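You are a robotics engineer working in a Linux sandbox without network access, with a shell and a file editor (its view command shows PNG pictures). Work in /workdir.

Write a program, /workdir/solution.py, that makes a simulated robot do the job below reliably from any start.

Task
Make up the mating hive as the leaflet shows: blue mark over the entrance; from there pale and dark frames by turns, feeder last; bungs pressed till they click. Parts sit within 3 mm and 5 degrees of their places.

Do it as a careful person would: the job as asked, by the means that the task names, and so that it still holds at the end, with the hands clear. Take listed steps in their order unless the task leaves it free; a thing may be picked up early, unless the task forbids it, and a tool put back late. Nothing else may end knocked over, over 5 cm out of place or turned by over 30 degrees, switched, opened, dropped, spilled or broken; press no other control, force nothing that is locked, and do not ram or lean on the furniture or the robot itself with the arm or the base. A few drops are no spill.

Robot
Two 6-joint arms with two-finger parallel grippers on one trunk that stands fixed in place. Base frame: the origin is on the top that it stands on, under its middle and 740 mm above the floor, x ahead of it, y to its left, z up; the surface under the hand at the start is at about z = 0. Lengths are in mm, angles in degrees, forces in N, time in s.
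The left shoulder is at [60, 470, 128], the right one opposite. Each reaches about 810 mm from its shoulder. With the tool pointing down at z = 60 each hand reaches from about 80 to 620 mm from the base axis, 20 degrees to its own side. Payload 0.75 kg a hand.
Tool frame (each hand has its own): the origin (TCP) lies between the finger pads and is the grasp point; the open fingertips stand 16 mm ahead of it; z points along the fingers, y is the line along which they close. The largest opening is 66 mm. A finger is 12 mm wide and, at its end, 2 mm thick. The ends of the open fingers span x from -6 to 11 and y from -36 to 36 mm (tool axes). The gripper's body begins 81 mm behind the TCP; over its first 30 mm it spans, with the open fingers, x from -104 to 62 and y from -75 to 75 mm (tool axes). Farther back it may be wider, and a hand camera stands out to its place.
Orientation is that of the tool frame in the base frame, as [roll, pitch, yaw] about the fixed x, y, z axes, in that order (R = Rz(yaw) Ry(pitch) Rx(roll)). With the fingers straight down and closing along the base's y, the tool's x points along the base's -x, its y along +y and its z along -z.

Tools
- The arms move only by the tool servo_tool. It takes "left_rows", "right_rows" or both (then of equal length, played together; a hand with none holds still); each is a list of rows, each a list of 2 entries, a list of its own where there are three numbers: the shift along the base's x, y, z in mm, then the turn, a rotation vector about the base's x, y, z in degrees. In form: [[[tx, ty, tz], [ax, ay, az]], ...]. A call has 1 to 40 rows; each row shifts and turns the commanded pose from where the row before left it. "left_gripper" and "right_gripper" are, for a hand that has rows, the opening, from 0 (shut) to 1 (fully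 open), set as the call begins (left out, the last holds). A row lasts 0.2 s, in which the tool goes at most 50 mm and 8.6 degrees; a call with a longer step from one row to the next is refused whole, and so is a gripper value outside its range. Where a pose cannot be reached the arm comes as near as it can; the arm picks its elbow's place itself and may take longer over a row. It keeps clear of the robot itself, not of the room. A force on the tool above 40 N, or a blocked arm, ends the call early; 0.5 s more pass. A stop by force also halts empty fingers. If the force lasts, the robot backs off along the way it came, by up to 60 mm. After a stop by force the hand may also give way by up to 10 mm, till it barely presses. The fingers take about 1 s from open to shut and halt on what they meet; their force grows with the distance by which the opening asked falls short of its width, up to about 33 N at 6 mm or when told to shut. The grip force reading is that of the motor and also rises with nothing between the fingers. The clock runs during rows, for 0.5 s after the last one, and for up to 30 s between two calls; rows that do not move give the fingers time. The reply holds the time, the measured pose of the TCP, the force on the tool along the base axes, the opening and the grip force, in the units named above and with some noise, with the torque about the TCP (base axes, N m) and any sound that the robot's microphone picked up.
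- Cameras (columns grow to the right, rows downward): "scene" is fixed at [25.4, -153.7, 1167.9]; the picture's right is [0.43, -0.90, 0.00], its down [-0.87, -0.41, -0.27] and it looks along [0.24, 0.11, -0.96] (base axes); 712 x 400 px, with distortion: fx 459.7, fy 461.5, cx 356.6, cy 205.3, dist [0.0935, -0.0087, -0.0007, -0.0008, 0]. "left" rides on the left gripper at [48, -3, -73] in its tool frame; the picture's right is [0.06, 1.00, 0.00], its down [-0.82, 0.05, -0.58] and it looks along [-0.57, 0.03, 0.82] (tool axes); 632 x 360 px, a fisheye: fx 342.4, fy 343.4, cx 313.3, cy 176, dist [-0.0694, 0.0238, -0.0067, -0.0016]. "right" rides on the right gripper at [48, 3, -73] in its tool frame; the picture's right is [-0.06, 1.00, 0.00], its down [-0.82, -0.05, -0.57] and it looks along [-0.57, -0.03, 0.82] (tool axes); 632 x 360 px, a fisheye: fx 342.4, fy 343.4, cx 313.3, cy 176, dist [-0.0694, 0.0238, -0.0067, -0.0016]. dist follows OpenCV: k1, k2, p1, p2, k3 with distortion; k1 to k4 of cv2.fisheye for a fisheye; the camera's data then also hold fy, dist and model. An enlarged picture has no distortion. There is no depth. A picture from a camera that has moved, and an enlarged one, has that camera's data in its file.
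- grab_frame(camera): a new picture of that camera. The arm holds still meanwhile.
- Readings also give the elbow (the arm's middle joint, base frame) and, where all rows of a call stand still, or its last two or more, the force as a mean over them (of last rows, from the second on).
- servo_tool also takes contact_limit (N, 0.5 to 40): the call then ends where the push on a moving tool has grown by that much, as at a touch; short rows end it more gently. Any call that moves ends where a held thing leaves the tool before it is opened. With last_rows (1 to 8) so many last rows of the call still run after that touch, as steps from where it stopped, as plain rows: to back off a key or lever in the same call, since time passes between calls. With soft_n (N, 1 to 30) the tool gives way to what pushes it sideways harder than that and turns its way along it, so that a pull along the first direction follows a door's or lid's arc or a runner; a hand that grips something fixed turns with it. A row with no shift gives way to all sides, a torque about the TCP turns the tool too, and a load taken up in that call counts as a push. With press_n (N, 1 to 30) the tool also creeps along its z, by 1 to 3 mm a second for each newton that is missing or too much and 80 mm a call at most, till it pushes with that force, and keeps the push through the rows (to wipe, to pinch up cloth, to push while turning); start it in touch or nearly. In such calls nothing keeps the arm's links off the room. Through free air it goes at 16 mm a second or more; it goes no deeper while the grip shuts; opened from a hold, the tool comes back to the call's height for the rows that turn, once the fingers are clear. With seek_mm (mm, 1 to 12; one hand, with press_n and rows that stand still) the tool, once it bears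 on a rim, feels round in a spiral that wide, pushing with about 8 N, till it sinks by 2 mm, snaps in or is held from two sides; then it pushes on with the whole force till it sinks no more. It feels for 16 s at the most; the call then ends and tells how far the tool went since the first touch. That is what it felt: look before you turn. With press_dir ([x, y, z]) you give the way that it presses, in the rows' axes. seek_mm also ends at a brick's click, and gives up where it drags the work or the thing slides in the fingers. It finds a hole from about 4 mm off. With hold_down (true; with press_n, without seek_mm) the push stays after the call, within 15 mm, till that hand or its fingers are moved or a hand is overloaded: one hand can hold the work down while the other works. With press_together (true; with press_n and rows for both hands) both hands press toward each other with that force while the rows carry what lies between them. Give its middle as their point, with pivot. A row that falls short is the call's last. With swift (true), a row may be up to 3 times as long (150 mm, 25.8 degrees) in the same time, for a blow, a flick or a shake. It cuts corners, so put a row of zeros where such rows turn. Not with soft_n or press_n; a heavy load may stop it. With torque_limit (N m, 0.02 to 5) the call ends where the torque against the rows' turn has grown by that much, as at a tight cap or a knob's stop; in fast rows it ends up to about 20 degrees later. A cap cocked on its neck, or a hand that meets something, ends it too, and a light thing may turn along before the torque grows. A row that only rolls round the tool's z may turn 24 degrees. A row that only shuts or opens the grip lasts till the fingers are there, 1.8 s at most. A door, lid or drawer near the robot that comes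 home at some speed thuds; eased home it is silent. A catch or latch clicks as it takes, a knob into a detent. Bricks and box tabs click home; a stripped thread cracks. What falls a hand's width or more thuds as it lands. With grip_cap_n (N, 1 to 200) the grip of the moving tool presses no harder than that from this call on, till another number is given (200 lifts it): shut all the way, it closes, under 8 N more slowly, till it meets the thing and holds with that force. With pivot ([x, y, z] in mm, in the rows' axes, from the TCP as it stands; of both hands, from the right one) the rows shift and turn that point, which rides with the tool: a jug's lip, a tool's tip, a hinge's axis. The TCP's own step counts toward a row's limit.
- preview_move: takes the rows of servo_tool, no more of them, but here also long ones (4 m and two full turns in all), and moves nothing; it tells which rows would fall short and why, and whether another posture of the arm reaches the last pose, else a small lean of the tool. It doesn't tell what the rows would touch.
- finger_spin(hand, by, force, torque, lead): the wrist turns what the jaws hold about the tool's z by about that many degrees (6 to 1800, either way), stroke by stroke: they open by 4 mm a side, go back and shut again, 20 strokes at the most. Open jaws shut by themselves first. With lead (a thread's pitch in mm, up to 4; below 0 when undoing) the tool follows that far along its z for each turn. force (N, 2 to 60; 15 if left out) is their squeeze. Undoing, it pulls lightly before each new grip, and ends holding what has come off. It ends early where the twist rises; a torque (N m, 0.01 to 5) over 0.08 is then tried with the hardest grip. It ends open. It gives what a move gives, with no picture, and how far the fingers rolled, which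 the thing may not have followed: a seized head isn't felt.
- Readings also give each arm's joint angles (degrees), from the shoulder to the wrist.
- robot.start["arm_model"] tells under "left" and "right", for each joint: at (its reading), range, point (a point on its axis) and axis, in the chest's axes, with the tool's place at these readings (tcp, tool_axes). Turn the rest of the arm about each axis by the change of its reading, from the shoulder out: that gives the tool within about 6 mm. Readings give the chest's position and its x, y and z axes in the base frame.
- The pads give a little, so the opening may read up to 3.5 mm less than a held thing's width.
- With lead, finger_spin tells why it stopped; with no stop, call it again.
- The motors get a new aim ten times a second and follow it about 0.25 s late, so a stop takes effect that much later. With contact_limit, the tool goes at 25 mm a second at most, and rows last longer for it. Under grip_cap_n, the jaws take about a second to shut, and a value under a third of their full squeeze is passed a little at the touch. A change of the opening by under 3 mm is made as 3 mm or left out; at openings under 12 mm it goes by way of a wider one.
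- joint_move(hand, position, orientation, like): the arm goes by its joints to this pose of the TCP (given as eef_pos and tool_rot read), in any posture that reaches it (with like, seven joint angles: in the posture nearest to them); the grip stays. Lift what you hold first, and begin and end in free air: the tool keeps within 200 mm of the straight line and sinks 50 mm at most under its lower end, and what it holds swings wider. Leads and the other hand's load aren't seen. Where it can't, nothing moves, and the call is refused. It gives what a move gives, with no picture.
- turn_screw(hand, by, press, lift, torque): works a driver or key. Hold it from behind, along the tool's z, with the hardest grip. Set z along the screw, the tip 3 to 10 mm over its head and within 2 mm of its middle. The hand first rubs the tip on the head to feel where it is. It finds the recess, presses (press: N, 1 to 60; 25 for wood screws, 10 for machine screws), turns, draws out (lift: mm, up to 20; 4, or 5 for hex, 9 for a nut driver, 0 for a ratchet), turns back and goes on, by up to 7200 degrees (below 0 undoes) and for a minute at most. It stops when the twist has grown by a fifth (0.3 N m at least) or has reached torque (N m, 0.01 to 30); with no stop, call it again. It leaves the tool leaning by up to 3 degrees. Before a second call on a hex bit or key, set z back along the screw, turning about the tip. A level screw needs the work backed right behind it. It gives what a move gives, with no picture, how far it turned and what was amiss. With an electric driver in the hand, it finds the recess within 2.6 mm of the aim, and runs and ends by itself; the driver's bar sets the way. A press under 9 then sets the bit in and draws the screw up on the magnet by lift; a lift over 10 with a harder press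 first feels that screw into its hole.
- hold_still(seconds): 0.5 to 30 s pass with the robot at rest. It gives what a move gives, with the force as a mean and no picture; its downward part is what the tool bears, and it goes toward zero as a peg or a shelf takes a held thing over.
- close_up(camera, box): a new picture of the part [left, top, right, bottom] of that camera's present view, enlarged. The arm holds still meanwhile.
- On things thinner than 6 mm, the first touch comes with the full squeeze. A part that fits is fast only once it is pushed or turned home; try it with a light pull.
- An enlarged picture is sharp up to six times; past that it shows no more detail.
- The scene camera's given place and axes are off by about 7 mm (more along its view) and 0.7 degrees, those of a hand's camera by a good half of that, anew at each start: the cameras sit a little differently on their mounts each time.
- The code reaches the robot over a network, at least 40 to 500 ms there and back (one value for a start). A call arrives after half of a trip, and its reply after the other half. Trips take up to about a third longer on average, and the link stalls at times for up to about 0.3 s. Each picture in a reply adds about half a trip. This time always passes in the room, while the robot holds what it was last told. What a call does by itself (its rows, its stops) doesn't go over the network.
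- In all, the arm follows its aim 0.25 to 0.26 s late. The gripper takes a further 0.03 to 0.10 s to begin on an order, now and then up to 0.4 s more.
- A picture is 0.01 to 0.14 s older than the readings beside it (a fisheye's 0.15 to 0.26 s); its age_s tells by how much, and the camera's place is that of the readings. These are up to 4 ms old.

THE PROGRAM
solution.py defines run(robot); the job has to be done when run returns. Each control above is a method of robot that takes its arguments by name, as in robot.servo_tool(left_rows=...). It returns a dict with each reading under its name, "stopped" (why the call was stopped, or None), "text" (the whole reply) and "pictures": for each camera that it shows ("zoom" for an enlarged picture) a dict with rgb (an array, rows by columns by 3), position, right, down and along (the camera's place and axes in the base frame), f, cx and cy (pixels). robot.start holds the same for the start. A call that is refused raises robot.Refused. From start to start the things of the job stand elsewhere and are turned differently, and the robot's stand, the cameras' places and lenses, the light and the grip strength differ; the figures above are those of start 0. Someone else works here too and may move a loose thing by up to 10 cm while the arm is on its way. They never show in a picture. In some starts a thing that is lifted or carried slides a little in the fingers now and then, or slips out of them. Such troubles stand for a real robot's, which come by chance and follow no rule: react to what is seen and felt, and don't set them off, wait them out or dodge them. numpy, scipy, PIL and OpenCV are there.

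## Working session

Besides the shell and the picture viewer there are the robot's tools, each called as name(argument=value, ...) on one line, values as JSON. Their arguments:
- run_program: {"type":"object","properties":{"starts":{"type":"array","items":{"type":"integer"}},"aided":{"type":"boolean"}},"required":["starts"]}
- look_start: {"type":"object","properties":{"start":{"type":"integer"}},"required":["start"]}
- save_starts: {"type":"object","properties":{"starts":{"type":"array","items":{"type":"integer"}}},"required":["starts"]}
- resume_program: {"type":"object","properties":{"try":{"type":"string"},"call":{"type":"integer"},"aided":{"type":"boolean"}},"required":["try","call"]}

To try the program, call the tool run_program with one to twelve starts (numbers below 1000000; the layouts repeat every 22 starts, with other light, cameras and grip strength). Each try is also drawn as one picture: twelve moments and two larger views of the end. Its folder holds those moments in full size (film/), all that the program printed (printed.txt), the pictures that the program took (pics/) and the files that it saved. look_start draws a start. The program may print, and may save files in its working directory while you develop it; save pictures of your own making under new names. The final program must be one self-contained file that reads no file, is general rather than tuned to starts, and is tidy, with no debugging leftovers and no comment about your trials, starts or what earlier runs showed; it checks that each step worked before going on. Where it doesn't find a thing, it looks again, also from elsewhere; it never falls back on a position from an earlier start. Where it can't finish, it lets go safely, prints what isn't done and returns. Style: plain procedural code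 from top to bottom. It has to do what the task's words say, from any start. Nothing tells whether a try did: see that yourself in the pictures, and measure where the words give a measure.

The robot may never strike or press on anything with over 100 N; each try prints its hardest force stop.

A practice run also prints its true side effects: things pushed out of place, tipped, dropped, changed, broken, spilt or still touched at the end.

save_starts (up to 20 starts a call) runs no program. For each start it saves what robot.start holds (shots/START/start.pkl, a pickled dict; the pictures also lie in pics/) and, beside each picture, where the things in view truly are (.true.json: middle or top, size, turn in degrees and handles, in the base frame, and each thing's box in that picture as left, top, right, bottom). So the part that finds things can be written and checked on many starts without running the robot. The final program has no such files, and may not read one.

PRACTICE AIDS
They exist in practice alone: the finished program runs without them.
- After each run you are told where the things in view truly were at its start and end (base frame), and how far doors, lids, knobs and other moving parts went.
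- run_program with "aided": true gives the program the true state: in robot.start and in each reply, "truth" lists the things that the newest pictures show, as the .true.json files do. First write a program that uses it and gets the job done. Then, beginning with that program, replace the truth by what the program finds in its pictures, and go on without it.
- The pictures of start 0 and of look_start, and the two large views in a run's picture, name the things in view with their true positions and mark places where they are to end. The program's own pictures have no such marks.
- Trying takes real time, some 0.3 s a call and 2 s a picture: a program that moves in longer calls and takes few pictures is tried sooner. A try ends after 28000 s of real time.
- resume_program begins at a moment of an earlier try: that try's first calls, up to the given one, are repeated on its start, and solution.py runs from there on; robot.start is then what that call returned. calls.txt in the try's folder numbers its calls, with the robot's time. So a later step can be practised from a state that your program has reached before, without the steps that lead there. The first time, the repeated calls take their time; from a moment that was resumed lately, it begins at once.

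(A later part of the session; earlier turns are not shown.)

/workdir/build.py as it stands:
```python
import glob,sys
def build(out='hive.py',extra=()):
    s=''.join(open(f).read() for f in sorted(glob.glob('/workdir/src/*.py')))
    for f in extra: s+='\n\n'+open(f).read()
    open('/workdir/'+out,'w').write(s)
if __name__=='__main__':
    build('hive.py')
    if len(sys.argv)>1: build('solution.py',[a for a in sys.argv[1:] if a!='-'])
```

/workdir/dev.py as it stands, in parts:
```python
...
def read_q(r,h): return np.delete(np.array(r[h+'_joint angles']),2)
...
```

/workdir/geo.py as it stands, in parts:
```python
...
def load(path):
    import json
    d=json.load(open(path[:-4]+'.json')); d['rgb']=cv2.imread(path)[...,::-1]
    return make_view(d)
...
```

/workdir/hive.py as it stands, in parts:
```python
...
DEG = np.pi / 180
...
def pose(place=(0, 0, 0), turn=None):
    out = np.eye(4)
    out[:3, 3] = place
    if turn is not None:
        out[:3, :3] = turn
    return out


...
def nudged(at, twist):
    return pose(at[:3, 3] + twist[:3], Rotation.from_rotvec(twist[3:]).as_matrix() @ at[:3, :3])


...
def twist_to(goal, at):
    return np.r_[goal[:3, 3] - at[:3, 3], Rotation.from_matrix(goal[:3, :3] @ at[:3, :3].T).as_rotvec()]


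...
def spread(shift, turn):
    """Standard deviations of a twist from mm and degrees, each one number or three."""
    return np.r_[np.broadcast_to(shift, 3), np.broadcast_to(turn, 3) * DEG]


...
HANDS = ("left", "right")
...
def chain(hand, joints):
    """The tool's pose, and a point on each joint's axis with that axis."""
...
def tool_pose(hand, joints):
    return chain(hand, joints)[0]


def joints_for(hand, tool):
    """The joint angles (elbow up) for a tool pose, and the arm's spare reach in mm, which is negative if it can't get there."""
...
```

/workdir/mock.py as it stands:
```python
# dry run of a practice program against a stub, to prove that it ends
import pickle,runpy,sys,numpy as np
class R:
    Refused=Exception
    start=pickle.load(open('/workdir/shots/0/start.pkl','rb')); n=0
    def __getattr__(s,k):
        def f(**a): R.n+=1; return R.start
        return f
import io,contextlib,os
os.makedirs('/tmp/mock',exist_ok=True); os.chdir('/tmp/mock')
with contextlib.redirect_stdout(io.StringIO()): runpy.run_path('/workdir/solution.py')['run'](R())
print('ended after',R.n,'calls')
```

```bash
cd /workdir; cat > t10.py <<'E'
from dev import *
from scipy.optimize import least_squares
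np.set_printoptions(suppress=True,linewidth=200)
O=pickle.load(open('err9.pkl','rb'))
def grav(h,q):
    T,pts,ax=chain(h,q)
    ms=[((pts[1]+pts[2])/2,.9,1),((pts[2]+pts[3])/2,.8,2),(pts[4]*.55+T[:3,3]*.45,.9,5)]
    return np.array([sum(m*np.cross(c-pts[j],[0,0,-9.81])@ax[j]/1000 for c,m,k in ms if k>=j) for j in range(6)])
for h in HANDS:
    o=[x for x in O if x['h']==h]; o=[x for i,x in enumerate(o) if not x['tag'] or i%4==0]
    Q=[joints_for(h,x['read'])[0] for x in o]; Gv=[grav(h,q) for q in Q]
    for name,sg in dict(off=[3]*6+[0]*6+[0]*6+[0]*6,mount=[3]*6+[0]*6+[4]*3+[.4]*3+[0]*6,grav=[3]*6+[.5]*6+[0]*3+[.4]*3+[0]*6,gravmount=[3]*6+[.5]*6+[4]*3+[.4]*3+[0]*6,all=[3]*6+[.5]*6+[4]*3+[.4]*3+[3]*3+[.3]*3).items():
        sg=np.array(sg)
        def res(p):
            p=p*sg; out=[]
            for x,q,g in zip(o,Q,Gv):
                T=nudged(pose(),p[18:]*[1,1,1,DEG,DEG,DEG])@tool_pose(h,q+p[:6]+p[6:12]*g)@nudged(x['mount'],p[12:18]*[1,1,1,DEG,DEG,DEG])
                out.append(twist_to(x['cam'],T)/spread(.5,.12))
            return np.array(out)
        r=least_squares(lambda p:np.r_[res(p).ravel(),p],np.zeros(24)); p=r.x*sg
        print(h,name,'rms',(res(r.x).std(0)*[.5,.5,.5,.12,.12,.12]).round(2),'\n    off',p[:6].round(1),'g',p[6:12].round(2),'m',p[12:18].round(1),'b',p[18:].round(1))
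    print(o[0]['mount'][:3,3])
E
timeout 300 python3 t10.py
```

```text
left off rms [0.73 1.68 1.38 0.15 0.19 0.04] 
    off [ 0.5 -1.1  1.  -0.  -1.7  2. ] g [0. 0. 0. 0. 0. 0.] m [0. 0. 0. 0. 0. 0.] b [0. 0. 0. 0. 0. 0.]
left mount rms [0.25 1.34 1.18 0.15 0.12 0.08] 
    off [ 0.6 -0.9  1.3 -0.1 -2.   2. ] g [-0.  0.  0. -0. -0. -0.] m [ 1.9  0.  -2.4  0.2 -0.1 -0. ] b [0. 0. 0. 0. 0. 0.]
left grav rms [0.71 1.64 0.59 0.18 0.16 0.05] 
    off [ 0.6 -1.8  2.3 -0.1 -1.6  1.5] g [-0.    0.11 -0.35 -0.26 -0.66 -0.  ] m [ 0.   0.  -0.   0.1 -0.2 -0.5] b [0. 0. 0. 0. 0. 0.]
left gravmount rms [0.34 1.35 0.54 0.17 0.14 0.07] 
    off [ 0.6 -1.6  2.4 -0.  -2.   2. ] g [-0.    0.1  -0.32  0.3  -0.16  0.  ] m [ 1.8  0.2 -2.2  0.1 -0.1 -0. ] b [0. 0. 0. 0. 0. 0.]
left all rms [0.33 0.38 0.32 0.1  0.07 0.04] 
    off [ 0.1  1.   0.1  0.2 -1.8  1.3] g [-0.   -0.04 -0.11 -0.02  0.13 -0.  ] m [ 1.9  0.3 -2.2 -0.  -0.  -0. ] b [-4.4  0.3  1.7 -0.1 -0.4  0.4]
[ 43.69045894  -1.52480364 -73.61275081]
right off rms [1.32 1.41 0.74 0.12 0.12 0.08] 
    off [-0.1 -0.5 -0.1  1.2 -0.2  5.2] g [0. 0. 0. 0. 0. 0.] m [0. 0. 0. 0. 0. 0.] b [0. 0. 0. 0. 0. 0.]
right mount rms [0.45 0.59 0.71 0.08 0.07 0.06] 
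    off [-0.2 -0.5  0.3  1.2 -0.7  4.9] g [ 0. -0. -0. -0.  0. -0.] m [ 2.3  0.7 -2.5  0.2 -0.1  0.1] b [0. 0. 0. 0. 0. 0.]
right grav rms [0.94 1.3  0.57 0.14 0.12 0.06] 
    off [-0.1 -0.8  1.1  1.3 -0.3  5.4] g [ 0.    0.04 -0.29  0.13 -1.2   0.  ] m [ 0.   0.   0.   0.2 -0.3 -0.3] b [0. 0. 0. 0. 0. 0.]
right gravmount rms [0.45 0.59 0.59 0.09 0.08 0.06] 
    off [-0.2 -0.6  1.3  1.2 -0.7  4.9] g [-0.    0.02 -0.26  0.04 -0.1  -0.  ] m [ 2.2  0.7 -2.5  0.2 -0.1  0.1] b [0. 0. 0. 0. 0. 0.]
right all rms [0.33 0.25 0.31 0.05 0.08 0.05] 
    off [-0.2 -0.   0.2  1.1 -0.7  4.7] g [ 0.   -0.01 -0.13 -0.22 -0.13 -0.  ] m [ 2.4  0.9 -3.6  0.2 -0.1  0.1] b [-2.4 -0.7 -0.1 -0.   0.3 -0.2]
[ 49.76899401   6.48967147 -74.20334816]
```

```bash
cd /workdir
cat > t11.py <<'E'
from dev import *
from scipy.optimize import least_squares
np.set_printoptions(suppress=True,linewidth=200)
O=pickle.load(open('err9.pkl','rb'))
for h in HANDS:
    o=[x for x in O if x['h']==h]; o=[x for i,x in enumerate(o) if not x['tag'] or i%4==0]
    Q=[joints_for(h,x['read'])[0] for x in o]; mid=np.array([40,10,80,0,90,0])
    for name,sg in dict(nog=[3]*6+[0]*6+[4]*3+[.4]*3+[5]*3+[.4]*3,gain=[3]*6+[.005]*6+[4]*3+[.4]*3+[5]*3+[.4]*3).items():
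        sg=np.array(sg)
        def res(p):
            p=p*sg
            return np.array([twist_to(x['cam'],nudged(pose(),p[18:]*[1,1,1,DEG,DEG,DEG])@tool_pose(h,q+p[:6]+p[6:12]*(q-mid))@nudged(x['mount'],p[12:18]*[1,1,1,DEG,DEG,DEG]))/spread(.4,.1) for x,q in zip(o,Q)])
        r=least_squares(lambda p:np.r_[res(p).ravel(),p],np.zeros(24)); p=r.x*sg
        print(h,name,'rms',(res(r.x).std(0)*[.4,.4,.4,.1,.1,.1]).round(2),'\n    off',p[:6].round(1),'g',p[6:12].round(4),'m',p[12:18].round(1),'b',p[18:].round(1))
D=pickle.load(open('runs/009_start0/log.pkl','rb'))
for h in HANDS:
    X=[];Y=[];prev=None
    for l in D['log']:
        if l['cam']!=h or l['tag']=='g': continue
        q=read_q(l['read'],h); T,pts,ax=chain(h,q)
        tau=np.cross(ax,T[:3,3]-pts)@np.array(l['read'][h+'_force'])/1000+ax@np.array(l['read'][h+'_torque'])
        e=joints_for(h,l['cmd'][h])[0]-q
        if l['tag']: X.append(e-prev[0]);Y.append(tau-prev[1]); print(tau.round(2)) if len(X)<5 else 0
        prev=e,tau
    X,Y=np.array(X),np.array(Y)
    print(h,'Nm/deg',((X*Y).sum(0)/(X*X).sum(0)).round(2),((Y*Y).sum(0)/(X*Y).sum(0)).round(2))
E
timeout 300 python3 t11.py
```

```text
left nog rms [0.31 0.45 0.34 0.11 0.08 0.04] 
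    off [ 0.1  0.6 -0.2  0.1 -1.7  1.3] g [-0. -0. -0. -0. -0. -0.] m [ 1.8  0.2 -2.2  0.  -0.  -0. ] b [-5.  -0.2  2.4 -0.2 -0.3  0.3]
left gain rms [0.33 0.38 0.33 0.1  0.08 0.04] 
    off [ 0.   0.8 -0.4  0.2 -1.7  1.3] g [-0.0003 -0.0036  0.001   0.0001 -0.0004  0.0002] m [ 1.8  0.3 -2.1 -0.  -0.  -0. ] b [-5.2  0.4  1.8 -0.1 -0.4  0.3]
right nog rms [0.33 0.27 0.32 0.06 0.09 0.05] 
    off [-0.2 -0.1 -0.3  1.  -0.7  4.7] g [ 0. -0.  0.  0.  0.  0.] m [ 2.4  0.9 -3.5  0.2 -0.1  0.1] b [-3.  -0.5  0.3  0.   0.3 -0.2]
right gain rms [0.33 0.24 0.31 0.06 0.08 0.05] 
    off [-0.2 -0.  -0.3  1.  -0.7  4.7] g [-0.0006 -0.0019 -0.0012  0.0027  0.0011 -0.0003] m [ 2.5  0.9 -3.6  0.2 -0.1  0.1] b [-3.2 -0.5  0.6  0.   0.3 -0.2]
[-0.12 -0.75 -1.22  0.24 -0.46 -0.  ]
[ 0.07 -0.49  0.02  0.02  0.39 -0.03]
[ 0.14 -0.44  0.57  0.02  0.61 -0.02]
[-0.24 -0.27 -2.25  0.24 -1.75 -0.02]
left Nm/deg [-0.85 -0.22 -2.93  0.11 -0.25  0.04] [ -3.51  -8.01  -3.91   8.2  -35.18   0.55]
[ 0.21  0.65  1.95 -0.22  1.43 -0.02]
[ 0.04  0.34  1.28 -0.14  1.04 -0.01]
[-0.22 -0.09  0.41 -0.03  0.42  0.04]
[ 0.19 -0.86 -1.69  0.32 -0.93  0.01]
right Nm/deg [-1.02 -0.36 -3.32  0.19 -0.96 -0.05] [-2.95 -6.25 -5.74  2.27 -6.66 -0.4 ]
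```

```bash
cd /workdir; ls; wc -l src/*.py dev.py geo.py mock.py build.py
```

```text
__pycache__
build.py
cams006.pkl
dev.py
err9.pkl
geo.py
geo1.pkl
hive.py
mock.py
mont.py
pics
runs
shots
solution.py
src
start0
t1.py
t10.py
t11.py
t2.py
t3.py
t4.py
t5.py
t6.py
t7.py
t8.py
t9.py
tab.py
v
   60 src/a_poses.py
   68 src/b_shapes.py
   52 src/c_arms.py
  272 src/d_vision.py
   40 dev.py
  118 geo.py
   12 mock.py
    8 build.py
  630 total
```

```bash
cd /workdir; cat src/a_poses.py src/b_shapes.py src/c_arms.py
```

```text
import cv2
import numpy as np
from scipy.spatial.transform import Rotation

DEG = np.pi / 180


# ---------------------------------------------------------------------------
# Poses: 4 x 4 matrices in mm. A twist is a shift and a turn (radians) about a pose's own origin.
# ---------------------------------------------------------------------------

def pose(place=(0, 0, 0), turn=None):
    out = np.eye(4)
    out[:3, 3] = place
    if turn is not None:
        out[:3, :3] = turn
    return out


def spin(axis, degrees):
    return Rotation.from_rotvec(np.eye(3)["xyz".index(axis)] * degrees * DEG).as_matrix()


def inverse(at):
    return pose(-at[:3, :3].T @ at[:3, 3], at[:3, :3].T)


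def carry(at, points):
    return np.asarray(points, float) @ at[:3, :3].T + at[:3, 3]


def nudged(at, twist):
    return pose(at[:3, 3] + twist[:3], Rotation.from_rotvec(twist[3:]).as_matrix() @ at[:3, :3])


def shifted(at, by):
    return pose(at[:3, 3] + by, at[:3, :3])


def twist_to(goal, at):
    return np.r_[goal[:3, 3] - at[:3, 3], Rotation.from_matrix(goal[:3, :3] @ at[:3, :3].T).as_rotvec()]


def gap(one, other):
    """How far two poses are apart, in mm and in degrees."""
    twist = twist_to(one, other)
    return np.linalg.norm(twist[:3]), np.linalg.norm(twist[3:]) / DEG


def yaw_of(at):
    return np.arctan2(at[1, 0], at[0, 0]) / DEG


def unit(vectors):
    return vectors / np.maximum(np.linalg.norm(vectors, axis=-1, keepdims=True), 1e-12)


def spread(shift, turn):
    """Standard deviations of a twist from mm and degrees, each one number or three."""
    return np.r_[np.broadcast_to(shift, 3), np.broadcast_to(turn, 3) * DEG]


# ---------------------------------------------------------------------------
# Shapes: unions of boxes (which may taper upward), with points along their visible edges.
# ---------------------------------------------------------------------------

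FACES = [(0, 3, 2, 1), (4, 5, 6, 7), (0, 1, 5, 4), (1, 2, 6, 5), (2, 3, 7, 6), (3, 0, 4, 7)]
EDGES = [(0, 1, 0, 2), (1, 2, 0, 3), (2, 3, 0, 4), (3, 0, 0, 5), (4, 5, 1, 2), (5, 6, 1, 3),
         (6, 7, 1, 4), (7, 4, 1, 5), (0, 4, 2, 5), (1, 5, 2, 3), (2, 6, 3, 4), (3, 7, 4, 5)]


def box(x0, x1, y0, y1, z0, z1, taper=(0, 0, 0, 0)):
    """The eight corners of a box whose top is drawn in by taper at its x0, x1, y0 and y1 sides."""
    a, b, c, d = np.broadcast_to(taper, 4)
    return np.array([(x0, y0, z0), (x1, y0, z0), (x1, y1, z0), (x0, y1, z0), (x0 + a, y0 + c, z1),
                     (x1 - b, y0 + c, z1), (x1 - b, y1 - d, z1), (x0 + a, y1 - d, z1)], float)


def mirrored(solids, axes):
    for axis in axes:
        flip = np.where(np.arange(3) == "xyz".index(axis), -1, 1)
        solids = solids + [solid * flip for solid in solids]
    return solids


def planes_of(solids):
    corners = np.array(solids)[:, FACES]
    normals = unit(np.cross(corners[:, :, 2] - corners[:, :, 0], corners[:, :, 3] - corners[:, :, 1]))
    outward = corners.mean(2) - np.array(solids).mean(1)[:, None]
    normals *= np.sign((normals * outward).sum(-1))[..., None]
    return np.concatenate([normals, -(normals * corners.mean(2)).sum(-1, keepdims=True)], -1)


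def depth_in(planes, points):
    """How deep each point lies in the union of the solids; negative outside."""
    return -(np.einsum("sfk,nk->nsf", planes[..., :3], points) + planes[..., 3]).max(2).min(1)


def shape(solids, rings=(), drums=(), pitch=5.0):
    """rings are circles (x, y, z, radius); drums are cylinders about z (radius, z0, z1)."""
    points, ways, sources = [np.zeros((0, 3))], [np.zeros((0, 3))], [np.zeros((0, 4))]
    planes = planes_of(solids) if solids else None
    for index, solid in enumerate(solids):
        for a, b, one, other in EDGES:
            length = np.linalg.norm(solid[b] - solid[a])
            if length < 3.5:
                continue
            count = max(2, int(round(length / pitch)))
            share = (np.arange(count) + 0.5) / count
            along = solid[a] + share[:, None] * (solid[b] - solid[a])
            first, second = planes[index, one, :3], planes[index, other, :3]
            filled = sum(depth_in(planes, along + 0.3 * side) > 0 for side in (first - second, second - first, first + second))
            real = filled % 2 == 0
            points.append(along[real])
            ways.append(np.tile((solid[b] - solid[a]) / length, (real.sum(), 1)))
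            sources.append(np.c_[np.tile([index, a, b], (real.sum(), 1)), share[real]])
    solids, rings = list(solids), list(rings)
    for radius, z0, z1 in drums:
        rings += [(0, 0, z0, radius), (0, 0, z1, radius)]
        slab = box(-0.966 * radius, 0.966 * radius, -0.258 * radius, 0.258 * radius, z0, z1)
        solids += [slab @ spin("z", angle).T for angle in range(0, 180, 30)]
    for x, y, z, radius in rings:
        angle = np.arange(32) * np.pi / 16
        points.append(np.c_[x + radius * np.cos(angle), y + radius * np.sin(angle), np.full(32, z)])
        ways.append(np.c_[-np.sin(angle), np.cos(angle), np.zeros(32)])
    corners = np.concatenate(solids)
    return {"planes": planes_of(solids), "solids": np.array(solids), "points": np.concatenate(points), "ways": np.concatenate(ways),
            "drums": drums, "low": corners.min(0), "high": corners.max(0), "sources": np.concatenate(sources)}


# ---------------------------------------------------------------------------
# The arms' kinematics. Joint angles are in degrees, and the left arm mirrors the right one.
# ---------------------------------------------------------------------------

HANDS = ("left", "right")
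MIRROR = {"left": -1, "right": 1}
UPPER_ARM, UPPER_ARM_BEND, FOREARM, WRIST_TO_TCP = np.hypot(60, 300), np.arctan2(60, 300), 300.0, 200.0
JOINT_RANGE = np.array([[-175, 175], [-104, 70], [2, 178], [-175, 175], [-105, 126], [-175, 175]], float)


def shoulder(hand):
    return np.array([60.0, -470.0 * MIRROR[hand], 128.0])


def chain(hand, joints):
    """The tool's pose, and a point on each joint's axis with that axis."""
    turn, place, points, axes = np.eye(3), shoulder(hand), [], []
    links = ((0, 0, 0), (60, 0, 300), (0, 0, FOREARM), (0, 0, 0), (0, 0, WRIST_TO_TCP), (0, 0, 0))
    for axis, angle, link in zip("zyyzyz", joints, links):
        sign = MIRROR[hand] if axis == "z" else 1
        points.append(place)
        axes.append(sign * turn[:, "xyz".index(axis)])
        c, s = np.cos(sign * angle * DEG), np.sin(sign * angle * DEG)
        turn = turn @ (np.array([[c, -s, 0], [s, c, 0], [0, 0, 1]]) if axis == "z" else np.array([[c, 0, s], [0, 1, 0], [-s, 0, c]]))
        place = place + turn @ link
    return pose(place, turn), np.array(points), np.array(axes)


def tool_pose(hand, joints):
    return chain(hand, joints)[0]


def joints_for(hand, tool):
    """The joint angles (elbow up) for a tool pose, and the arm's spare reach in mm, which is negative if it can't get there."""
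    wrist = tool[:3, 3] - WRIST_TO_TCP * tool[:3, 2] - shoulder(hand)
    heading, far = np.arctan2(wrist[1], wrist[0]), np.linalg.norm(wrist)
    bend = np.arccos(np.clip((far ** 2 - UPPER_ARM ** 2 - FOREARM ** 2) / (2 * UPPER_ARM * FOREARM), -1, 1))
    lean = np.arctan2(np.hypot(wrist[0], wrist[1]), wrist[2]) - np.arctan2(FOREARM * np.sin(bend), UPPER_ARM + FOREARM * np.cos(bend))
    c, s, cp, sp = np.cos(heading), np.sin(heading), np.cos(lean + bend), np.sin(lean + bend)
    rest = np.array([[c * cp, s * cp, -sp], [-s, c, 0], [c * sp, s * sp, cp]]) @ tool[:3, :3]
    sign = MIRROR[hand]
    joints = np.array([sign * heading, lean - UPPER_ARM_BEND, bend + UPPER_ARM_BEND, sign * np.arctan2(rest[1, 2], rest[0, 2]),
                       np.arccos(np.clip(rest[2, 2], -1, 1)), sign * np.arctan2(rest[2, 1], -rest[2, 0])]) / DEG
    leeway = np.minimum(joints - JOINT_RANGE[:, 0], JOINT_RANGE[:, 1] - joints).min()
    return joints, min(UPPER_ARM + FOREARM - far, 3 * leeway, 3 * (joints[4] - 12))


def hand_turn(heading, lean=0.0, bank=0.0):
    """The tool pointing down with its camera facing the heading, then leaning its fingers that way by lean."""
    return spin("z", heading) @ spin("y", -lean) @ spin("x", bank) @ np.diag([-1.0, 1, -1])
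```

```bash
cd /workdir; cat src/d_vision.py
```

```text
# ---------------------------------------------------------------------------
# Pictures, and the fitting of shapes to their edges.
# ---------------------------------------------------------------------------

def to_pixels(view, points):
    """Pixels of points given in the camera's axes."""
    x, y, z = points[..., 0], points[..., 1], points[..., 2]
    if view["model"] == "fisheye":
        reach = np.maximum(np.hypot(x, y), 1e-9)
        angle = np.minimum(np.arctan2(reach, z), 1.3)
        scale = angle * np.polyval(np.r_[view["dist"][::-1], 1], angle ** 2) / reach
        x, y = x * scale, y * scale
    else:
        x, y = x / np.maximum(z, 1), y / np.maximum(z, 1)
        if view["model"] == "radial":
            k1, k2, p1, p2, _ = view["dist"]
            r2 = np.minimum(x * x + y * y, 2)
            grow = 1 + k1 * r2 + k2 * r2 * r2
            x, y = x * grow + 2 * p1 * x * y + p2 * (r2 + 2 * x * x), y * grow + p1 * (r2 + 2 * y * y) + 2 * p2 * x * y
    return np.stack([view["f"] * x + view["cx"], view["fy"] * y + view["cy"]], -1)


def to_rays(view, pixels):
    """Unit rays in the camera's axes through pixels."""
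    pixels = np.asarray(pixels, float).reshape(-1, 1, 2)
    matrix = np.array([[view["f"], 0, view["cx"]], [0, view["fy"], view["cy"]], [0, 0, 1]])
    if view["model"] == "fisheye":
        flat = cv2.fisheye.undistortPoints(pixels, matrix, np.array(view["dist"], float))
    else:
        flat = cv2.undistortPoints(pixels, matrix, np.array(view["dist"], float))
    return unit(np.c_[flat.reshape(-1, 2), np.ones(len(pixels))])


def make_view(picture):
    """A picture with its lens, the place that the robot gives for its camera, and its colour gradients."""
    view = {"model": picture.get("model", "plain"), "dist": np.array(picture.get("dist", np.zeros(5))), "f": picture["f"],
            "fy": picture.get("fy", picture["f"]), "cx": picture["cx"], "cy": picture["cy"]}
    axes = Rotation.from_matrix(np.c_[picture["right"], picture["down"], picture["along"]]).as_matrix()
    view["given"] = pose(picture["position"], axes)
    view["rgb"] = cv2.GaussianBlur(picture["rgb"].astype(np.float32), (0, 0), 0.7)
    view["gx"] = cv2.Scharr(view["rgb"], cv2.CV_32F, 1, 0, scale=1 / 32)
    view["gy"] = cv2.Scharr(view["rgb"], cv2.CV_32F, 0, 1, scale=1 / 32)
    view["size"] = np.array(picture["rgb"].shape[1::-1])
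    return view


def sample(image, pixels):
    flat = pixels.reshape(-1, 2).astype(np.float32)
    padded = np.zeros((-(-len(flat) // 1000) * 1000 or 1000, 2), np.float32)
    padded[:len(flat)] = flat
    values = cv2.remap(image, padded.reshape(-1, 1000, 2), None, cv2.INTER_LINEAR, borderMode=cv2.BORDER_CONSTANT)
    return values.reshape((-1,) + image.shape[2:])[:len(flat)].reshape(pixels.shape[:-1] + image.shape[2:])


def in_frame(view, pixels, margin=3):
    return ((pixels >= margin) & (pixels <= view["size"] - 1 - margin)).all(-1)


def hidden(eye, points, things):
    """Which points are screened from the eye by any of the things, each a shape and its pose."""
    out = np.zeros(len(points), bool)
    for form, at in things:
        back = inverse(at)
        start, end = carry(back, points), carry(back, eye)
        run = end - start
        start = start + 0.5 * unit(run)
        with np.errstate(divide="ignore", invalid="ignore"):
            a, b = (form["low"] - start) / run, (form["high"] - start) / run
            near = np.flatnonzero(~out & (np.maximum(np.minimum(a, b).max(1), 0) < np.minimum(np.maximum(a, b).min(1), 1)))
            normals, offsets = form["planes"][..., :3].reshape(-1, 3), form["planes"][..., 3].ravel()
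            height = (start[near] @ normals.T + offsets + 0.05).reshape(len(near), len(form["planes"]), 6)
            rate = (run[near] @ normals.T + 1e-9).reshape(height.shape)
            cross = -height / rate
        enter = np.maximum(np.where(rate < 0, cross, -np.inf).max(2), 0)
        leave = np.minimum(np.where(rate > 0, cross, np.inf).min(2), 1)
        out[near] = (enter < leave).any(1)
    return out


def outline(view, camera, form, at, screens):
    """The points and directions, in the shape's own axes, of its edges that this picture can show."""
    points, ways = form["points"], form["ways"]
    eye = carry(inverse(at), camera[:3, 3])
    for radius, z0, z1 in form["drums"]:
        side = np.arccos(min(radius / max(np.hypot(eye[0], eye[1]), 1e-6), 1))
        for angle in np.arctan2(eye[1], eye[0]) + np.array([side, -side]) if side > 0.5 else ():
            heights = np.linspace(z0, z1, 7)[1:-1]
            points = np.r_[points, np.c_[np.full(5, radius * np.cos(angle)), np.full(5, radius * np.sin(angle)), heights]]
            ways = np.r_[ways, np.tile([0, 0, 1.0], (5, 1))]
    local = carry(inverse(camera) @ at, points)
    facing = np.abs((unit(points - eye) * ways).sum(1)) < 0.95
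    kept = np.flatnonzero((local[:, 2] > 20) & facing & in_frame(view, to_pixels(view, local)))
    kept = kept[~hidden(camera[:3, 3], carry(at, points[kept]), [(form, at)] + screens)]
    return points[kept], ways[kept], kept


def traces(view, seen_from, points, ways):
    """Where edge points fall in the picture, and the edges' normals there."""
    local = carry(seen_from, points)
    pixels = to_pixels(view, local)
    tangents = unit(to_pixels(view, local + 0.5 * ways @ seen_from[:3, :3].T) - pixels)
    return pixels, tangents[:, ::-1] * [1, -1]


def find_edges(view, pixels, normals, reach):
    """For each point, the three best edges of like direction across it: their offsets in pixels and their merits."""
    steps = np.arange(-reach - 1, reach + 2)
    tangents = normals[:, ::-1] * [1, -1]
    grid = pixels[:, None] + steps[:, None] * normals[:, None]
    gx, gy = (sum(sample(view[key], grid + side * tangents[:, None]) for side in (-1.5, 0, 1.5)) / 3 for key in ("gx", "gy"))
    across = np.linalg.norm(gx * normals[:, None, :1] + gy * normals[:, None, 1:], axis=2)
    along = np.linalg.norm(gx * tangents[:, None, :1] + gy * tangents[:, None, 1:], axis=2)
    before, middle, after = across[:, :-2], across[:, 1:-1], across[:, 2:]
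    strength = np.maximum(middle - 2.0 * along[:, 1:-1] - 1.0, 0)
    merit = np.where((middle > before) & (middle >= after) & in_frame(view, grid[:, 1:-1], 2), strength / (strength + 4), 0)
    offsets = steps[1:-1] + 0.5 * (before - after) / np.minimum(before - 2 * middle + after, -1e-6)
    best = np.argsort(-merit * np.exp(-0.5 * (steps[1:-1] / reach) ** 2), axis=1)[:, :3]
    return np.clip(np.take_along_axis(offsets, best, 1), -reach - 1, reach + 1), np.take_along_axis(merit, best, 1)


def item(at, doubt=None, form=None, seen=True):
    """A camera or a thing in a fit: its pose, how far that may be off (None: fixed), its shape, and whether its edges count."""
    return {"at": at, "guess": at, "doubt": doubt, "form": form, "seen": seen and form is not None}


def screens_for(items, name):
    return [(other["form"], other["at"]) for key, other in items.items() if key != name and other["form"] is not None]


def slopes(view, camera, at, points, normals):
    """For each edge point: its place, and how many pixels it moves across its edge for a millimetre along each base axis."""
    places = carry(at, points)
    local = carry(inverse(camera), places)
    moved = to_pixels(view, local[:, None] + 0.1 * camera[:3, :3]) - to_pixels(view, local)[:, None]
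    return places, 10 * (moved * normals[:, None]).sum(2)


def fit(shots, items, reaches=(10, 6, 4, 3)):
    """Moves the items so that their edges meet those in the shots, each a view and the name of its camera.

    Each item then holds its new pose, its remaining doubt ("sigma"), and the share of its edges that was found ("score")."""
    free = [name for name, thing in items.items() if thing["doubt"] is not None]
    slot = {name: slice(6 * i, 6 * i + 6) for i, name in enumerate(free)}
    firmness = np.concatenate([items[name]["doubt"] for name in free] + [np.ones(1)]) ** -2.0
    normal = np.diag(firmness)
    for round_number, reach in enumerate(reaches):
        if round_number % 2 == 0:
            edges = [(view, camera, name, outline(view, items[camera]["at"], thing["form"], thing["at"], screens_for(items, name)))
                     for view, camera in shots for name, thing in items.items() if thing["seen"]]
        rows, offsets, merits, owners = [np.zeros((0, len(firmness)))], [np.zeros((0, 3))], [np.zeros((0, 3))], []
        for view, camera, name, (points, ways, _) in edges:
            if len(points):
                pixels, normals = traces(view, inverse(items[camera]["at"]) @ items[name]["at"], points, ways)
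                places, slope = slopes(view, items[camera]["at"], items[name]["at"], points, normals)
                row = np.zeros((len(points), len(firmness)))
                for key, sign in ((name, 1), (camera, -1)):
                    if key in slot:
                        row[:, slot[key]] = sign * np.c_[slope, np.cross(places - items[key]["at"][:3, 3], slope)]
                offset, merit = find_edges(view, pixels, normals, reach)
                rows, offsets, merits = rows + [row], offsets + [offset], merits + [merit]
                owners += [(name, camera)] * len(points)
        rows, offsets, merits = np.concatenate(rows), np.concatenate(offsets), np.concatenate(merits)
        pull = np.concatenate([twist_to(items[name]["guess"], items[name]["at"]) for name in free] + [np.zeros(1)])
        step = np.zeros(len(firmness))
        for width in np.geomspace(reach / 2, max(reach / 4, 0.8), 5):
            likeness = merits * np.exp(-0.5 * ((offsets - (rows @ step)[:, None]) / width) ** 2)
            weights = likeness / (likeness.sum(1, keepdims=True) + 0.25) / (width ** 2 + 1.5)
            normal = (rows.T * weights.sum(1)) @ rows + np.diag(firmness)
            step = np.linalg.solve(normal, rows.T @ (weights * offsets).sum(1) + firmness * pull)
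        for name in free:
            items[name]["at"] = nudged(items[name]["at"], step[slot[name]])
    found = (merits * np.exp(-0.5 * (offsets - (rows @ step)[:, None]) ** 2)).max(1)
    sigma = np.sqrt(np.diag(np.linalg.inv(normal)))
    for name, thing in items.items():
        own = np.array([name in owner for owner in owners], bool)
        thing["count"], thing["score"] = int(own.sum()), found[own].sum() / max(own.sum(), 1)
        thing["sigma"] = sigma[slot[name]] if name in slot else np.zeros(6)
    return found.sum() - 0.2 * len(found) - 0.5 * (firmness * (pull - step) ** 2).sum()


def edge_distances(view):
    """For eight edge directions, each pixel's distance to the nearest edge of that direction."""
    if "distances" not in view:
        gx, gy = view["gx"], view["gy"]
        xx, yy, xy = (gx * gx).sum(2), (gy * gy).sum(2), (gx * gy).sum(2)
        angle = 0.5 * np.arctan2(cv2.blur(2 * xy, (3, 3)), cv2.blur(xx - yy, (3, 3)))
        size = np.sqrt(xx + yy) * 8
        ridge = cv2.Canny((size * np.cos(angle)).astype(np.int16), (size * np.sin(angle)).astype(np.int16), 30, 50, L2gradient=True) > 0
        turn = angle / np.pi * 8
        view["distances"] = np.stack([cv2.distanceTransform((~(ridge & (np.abs((turn - k + 4) % 8 - 4) < 0.9))).astype(np.uint8), cv2.DIST_L2, 3)
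                                      for k in range(8)])
        view["nearness"] = {}
    return view["distances"]


def nearness(view, width):
    """Like edge_distances, as a reward that is the smaller the more such edges there are all around."""
    distances = edge_distances(view)
    if width not in view["nearness"]:
        near = np.exp(-0.5 * (distances / width) ** 2)
        view["nearness"][width] = np.stack([layer - 0.7 * cv2.blur(layer, (12 * width + 9,) * 2) for layer in near])
    return view["nearness"][width]


def rewards(view, seen_from, points, ways, width):
    """The mean reward of edge points for each of many poses in the camera's axes."""
    turns = seen_from[:, :3, :3].transpose(0, 2, 1).astype(np.float32)
    local = points.astype(np.float32) @ turns + seen_from[:, None, :3, 3].astype(np.float32)
    pixels = to_pixels(view, local)
    tangents = to_pixels(view, local + ways.astype(np.float32) @ turns) - pixels
    layer = np.rint(np.arctan2(tangents[..., 1], tangents[..., 0]) / np.pi * 8 + 4).astype(int) % 8
    column, row = np.clip(np.rint(pixels), 0, view["size"] - 1).astype(int).transpose(2, 0, 1)
    return (nearness(view, width)[layer, row, column] * in_frame(view, pixels)).mean(1)


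def many_nudged(at, twists):
    out = np.tile(np.eye(4), (len(twists), 1, 1))
    out[:, :3, :3] = Rotation.from_rotvec(twists[:, 3:]).as_matrix() @ at[:3, :3]
    out[:, :3, 3] = at[:3, 3] + twists[:, :3]
    return out


def search(shots, items, name, tries=2500, keep=4):
    """The likeliest poses of one item (a camera or a thing) within its doubt, by a coarse match of edges."""
    random = np.random.default_rng(0)
    mover = items[name]
    groups = []
    for view, camera in shots:
        for key, thing in items.items():
            if thing["seen"] and name in (key, camera):
                points, ways, _ = outline(view, items[camera]["at"], thing["form"], thing["at"], screens_for(items, key))
                if len(points):
                    groups.append((view, camera, key, points, ways))
    total = sum(len(group[3]) for group in groups)
    if total < 8:
        return [mover["at"]]

    def judge(twists, width, budget):
        moved, value, stride = many_nudged(mover["at"], twists), 0, max(1, total // budget)
        for view, camera, key, points, ways in groups:
            seen_from = np.linalg.inv(moved) @ items[key]["at"] if camera == name else inverse(items[camera]["at"]) @ moved
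            value = value + rewards(view, seen_from, points[::stride], ways[::stride], width) * len(points) / total
        return value - 0.003 * ((twists / mover["doubt"]) ** 2).sum(1)

    twists = random.normal(size=(tries, 6)) * mover["doubt"]
    twists[0] = 0
    twists = twists[np.argsort(-judge(twists, 6, 120))[:20]]
    for width, scale in ((6, 0.25), (3, 0.15), (3, 0.1), (3, 0.06), (2, 0.04)):
        trials = twists[:, None] + random.normal(size=(len(twists), 40, 6)) * mover["doubt"] * scale * random.random((1, 40, 1)) * 1.5
        trials[:, 0] = twists
        values = judge(trials.reshape(-1, 6), width, 200).reshape(len(twists), 40)
        twists = trials[np.arange(len(twists)), values.argmax(1)]
    chosen = []
    for twist in twists[np.argsort(-values.max(1))]:
        if len(chosen) < keep and all(np.linalg.norm((twist - other) / mover["doubt"]) > 0.3 for other in chosen):
            chosen.append(twist)
    return list(many_nudged(mover["at"], np.array(chosen)))


def best_fit(shots, items, name, starts, reaches=(8, 5, 3)):
    """Fits from each of several poses of one item, and keeps the best outcome."""
    outcomes = []
    for start in starts:
        trial = {key: dict(thing) for key, thing in items.items()}
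        trial[name]["at"] = start
        outcomes.append((fit(shots, trial, reaches), trial))
    value, trial = max(outcomes, key=lambda outcome: outcome[0])
    for key in items:
        items[key].update(trial[key])
    return value
```

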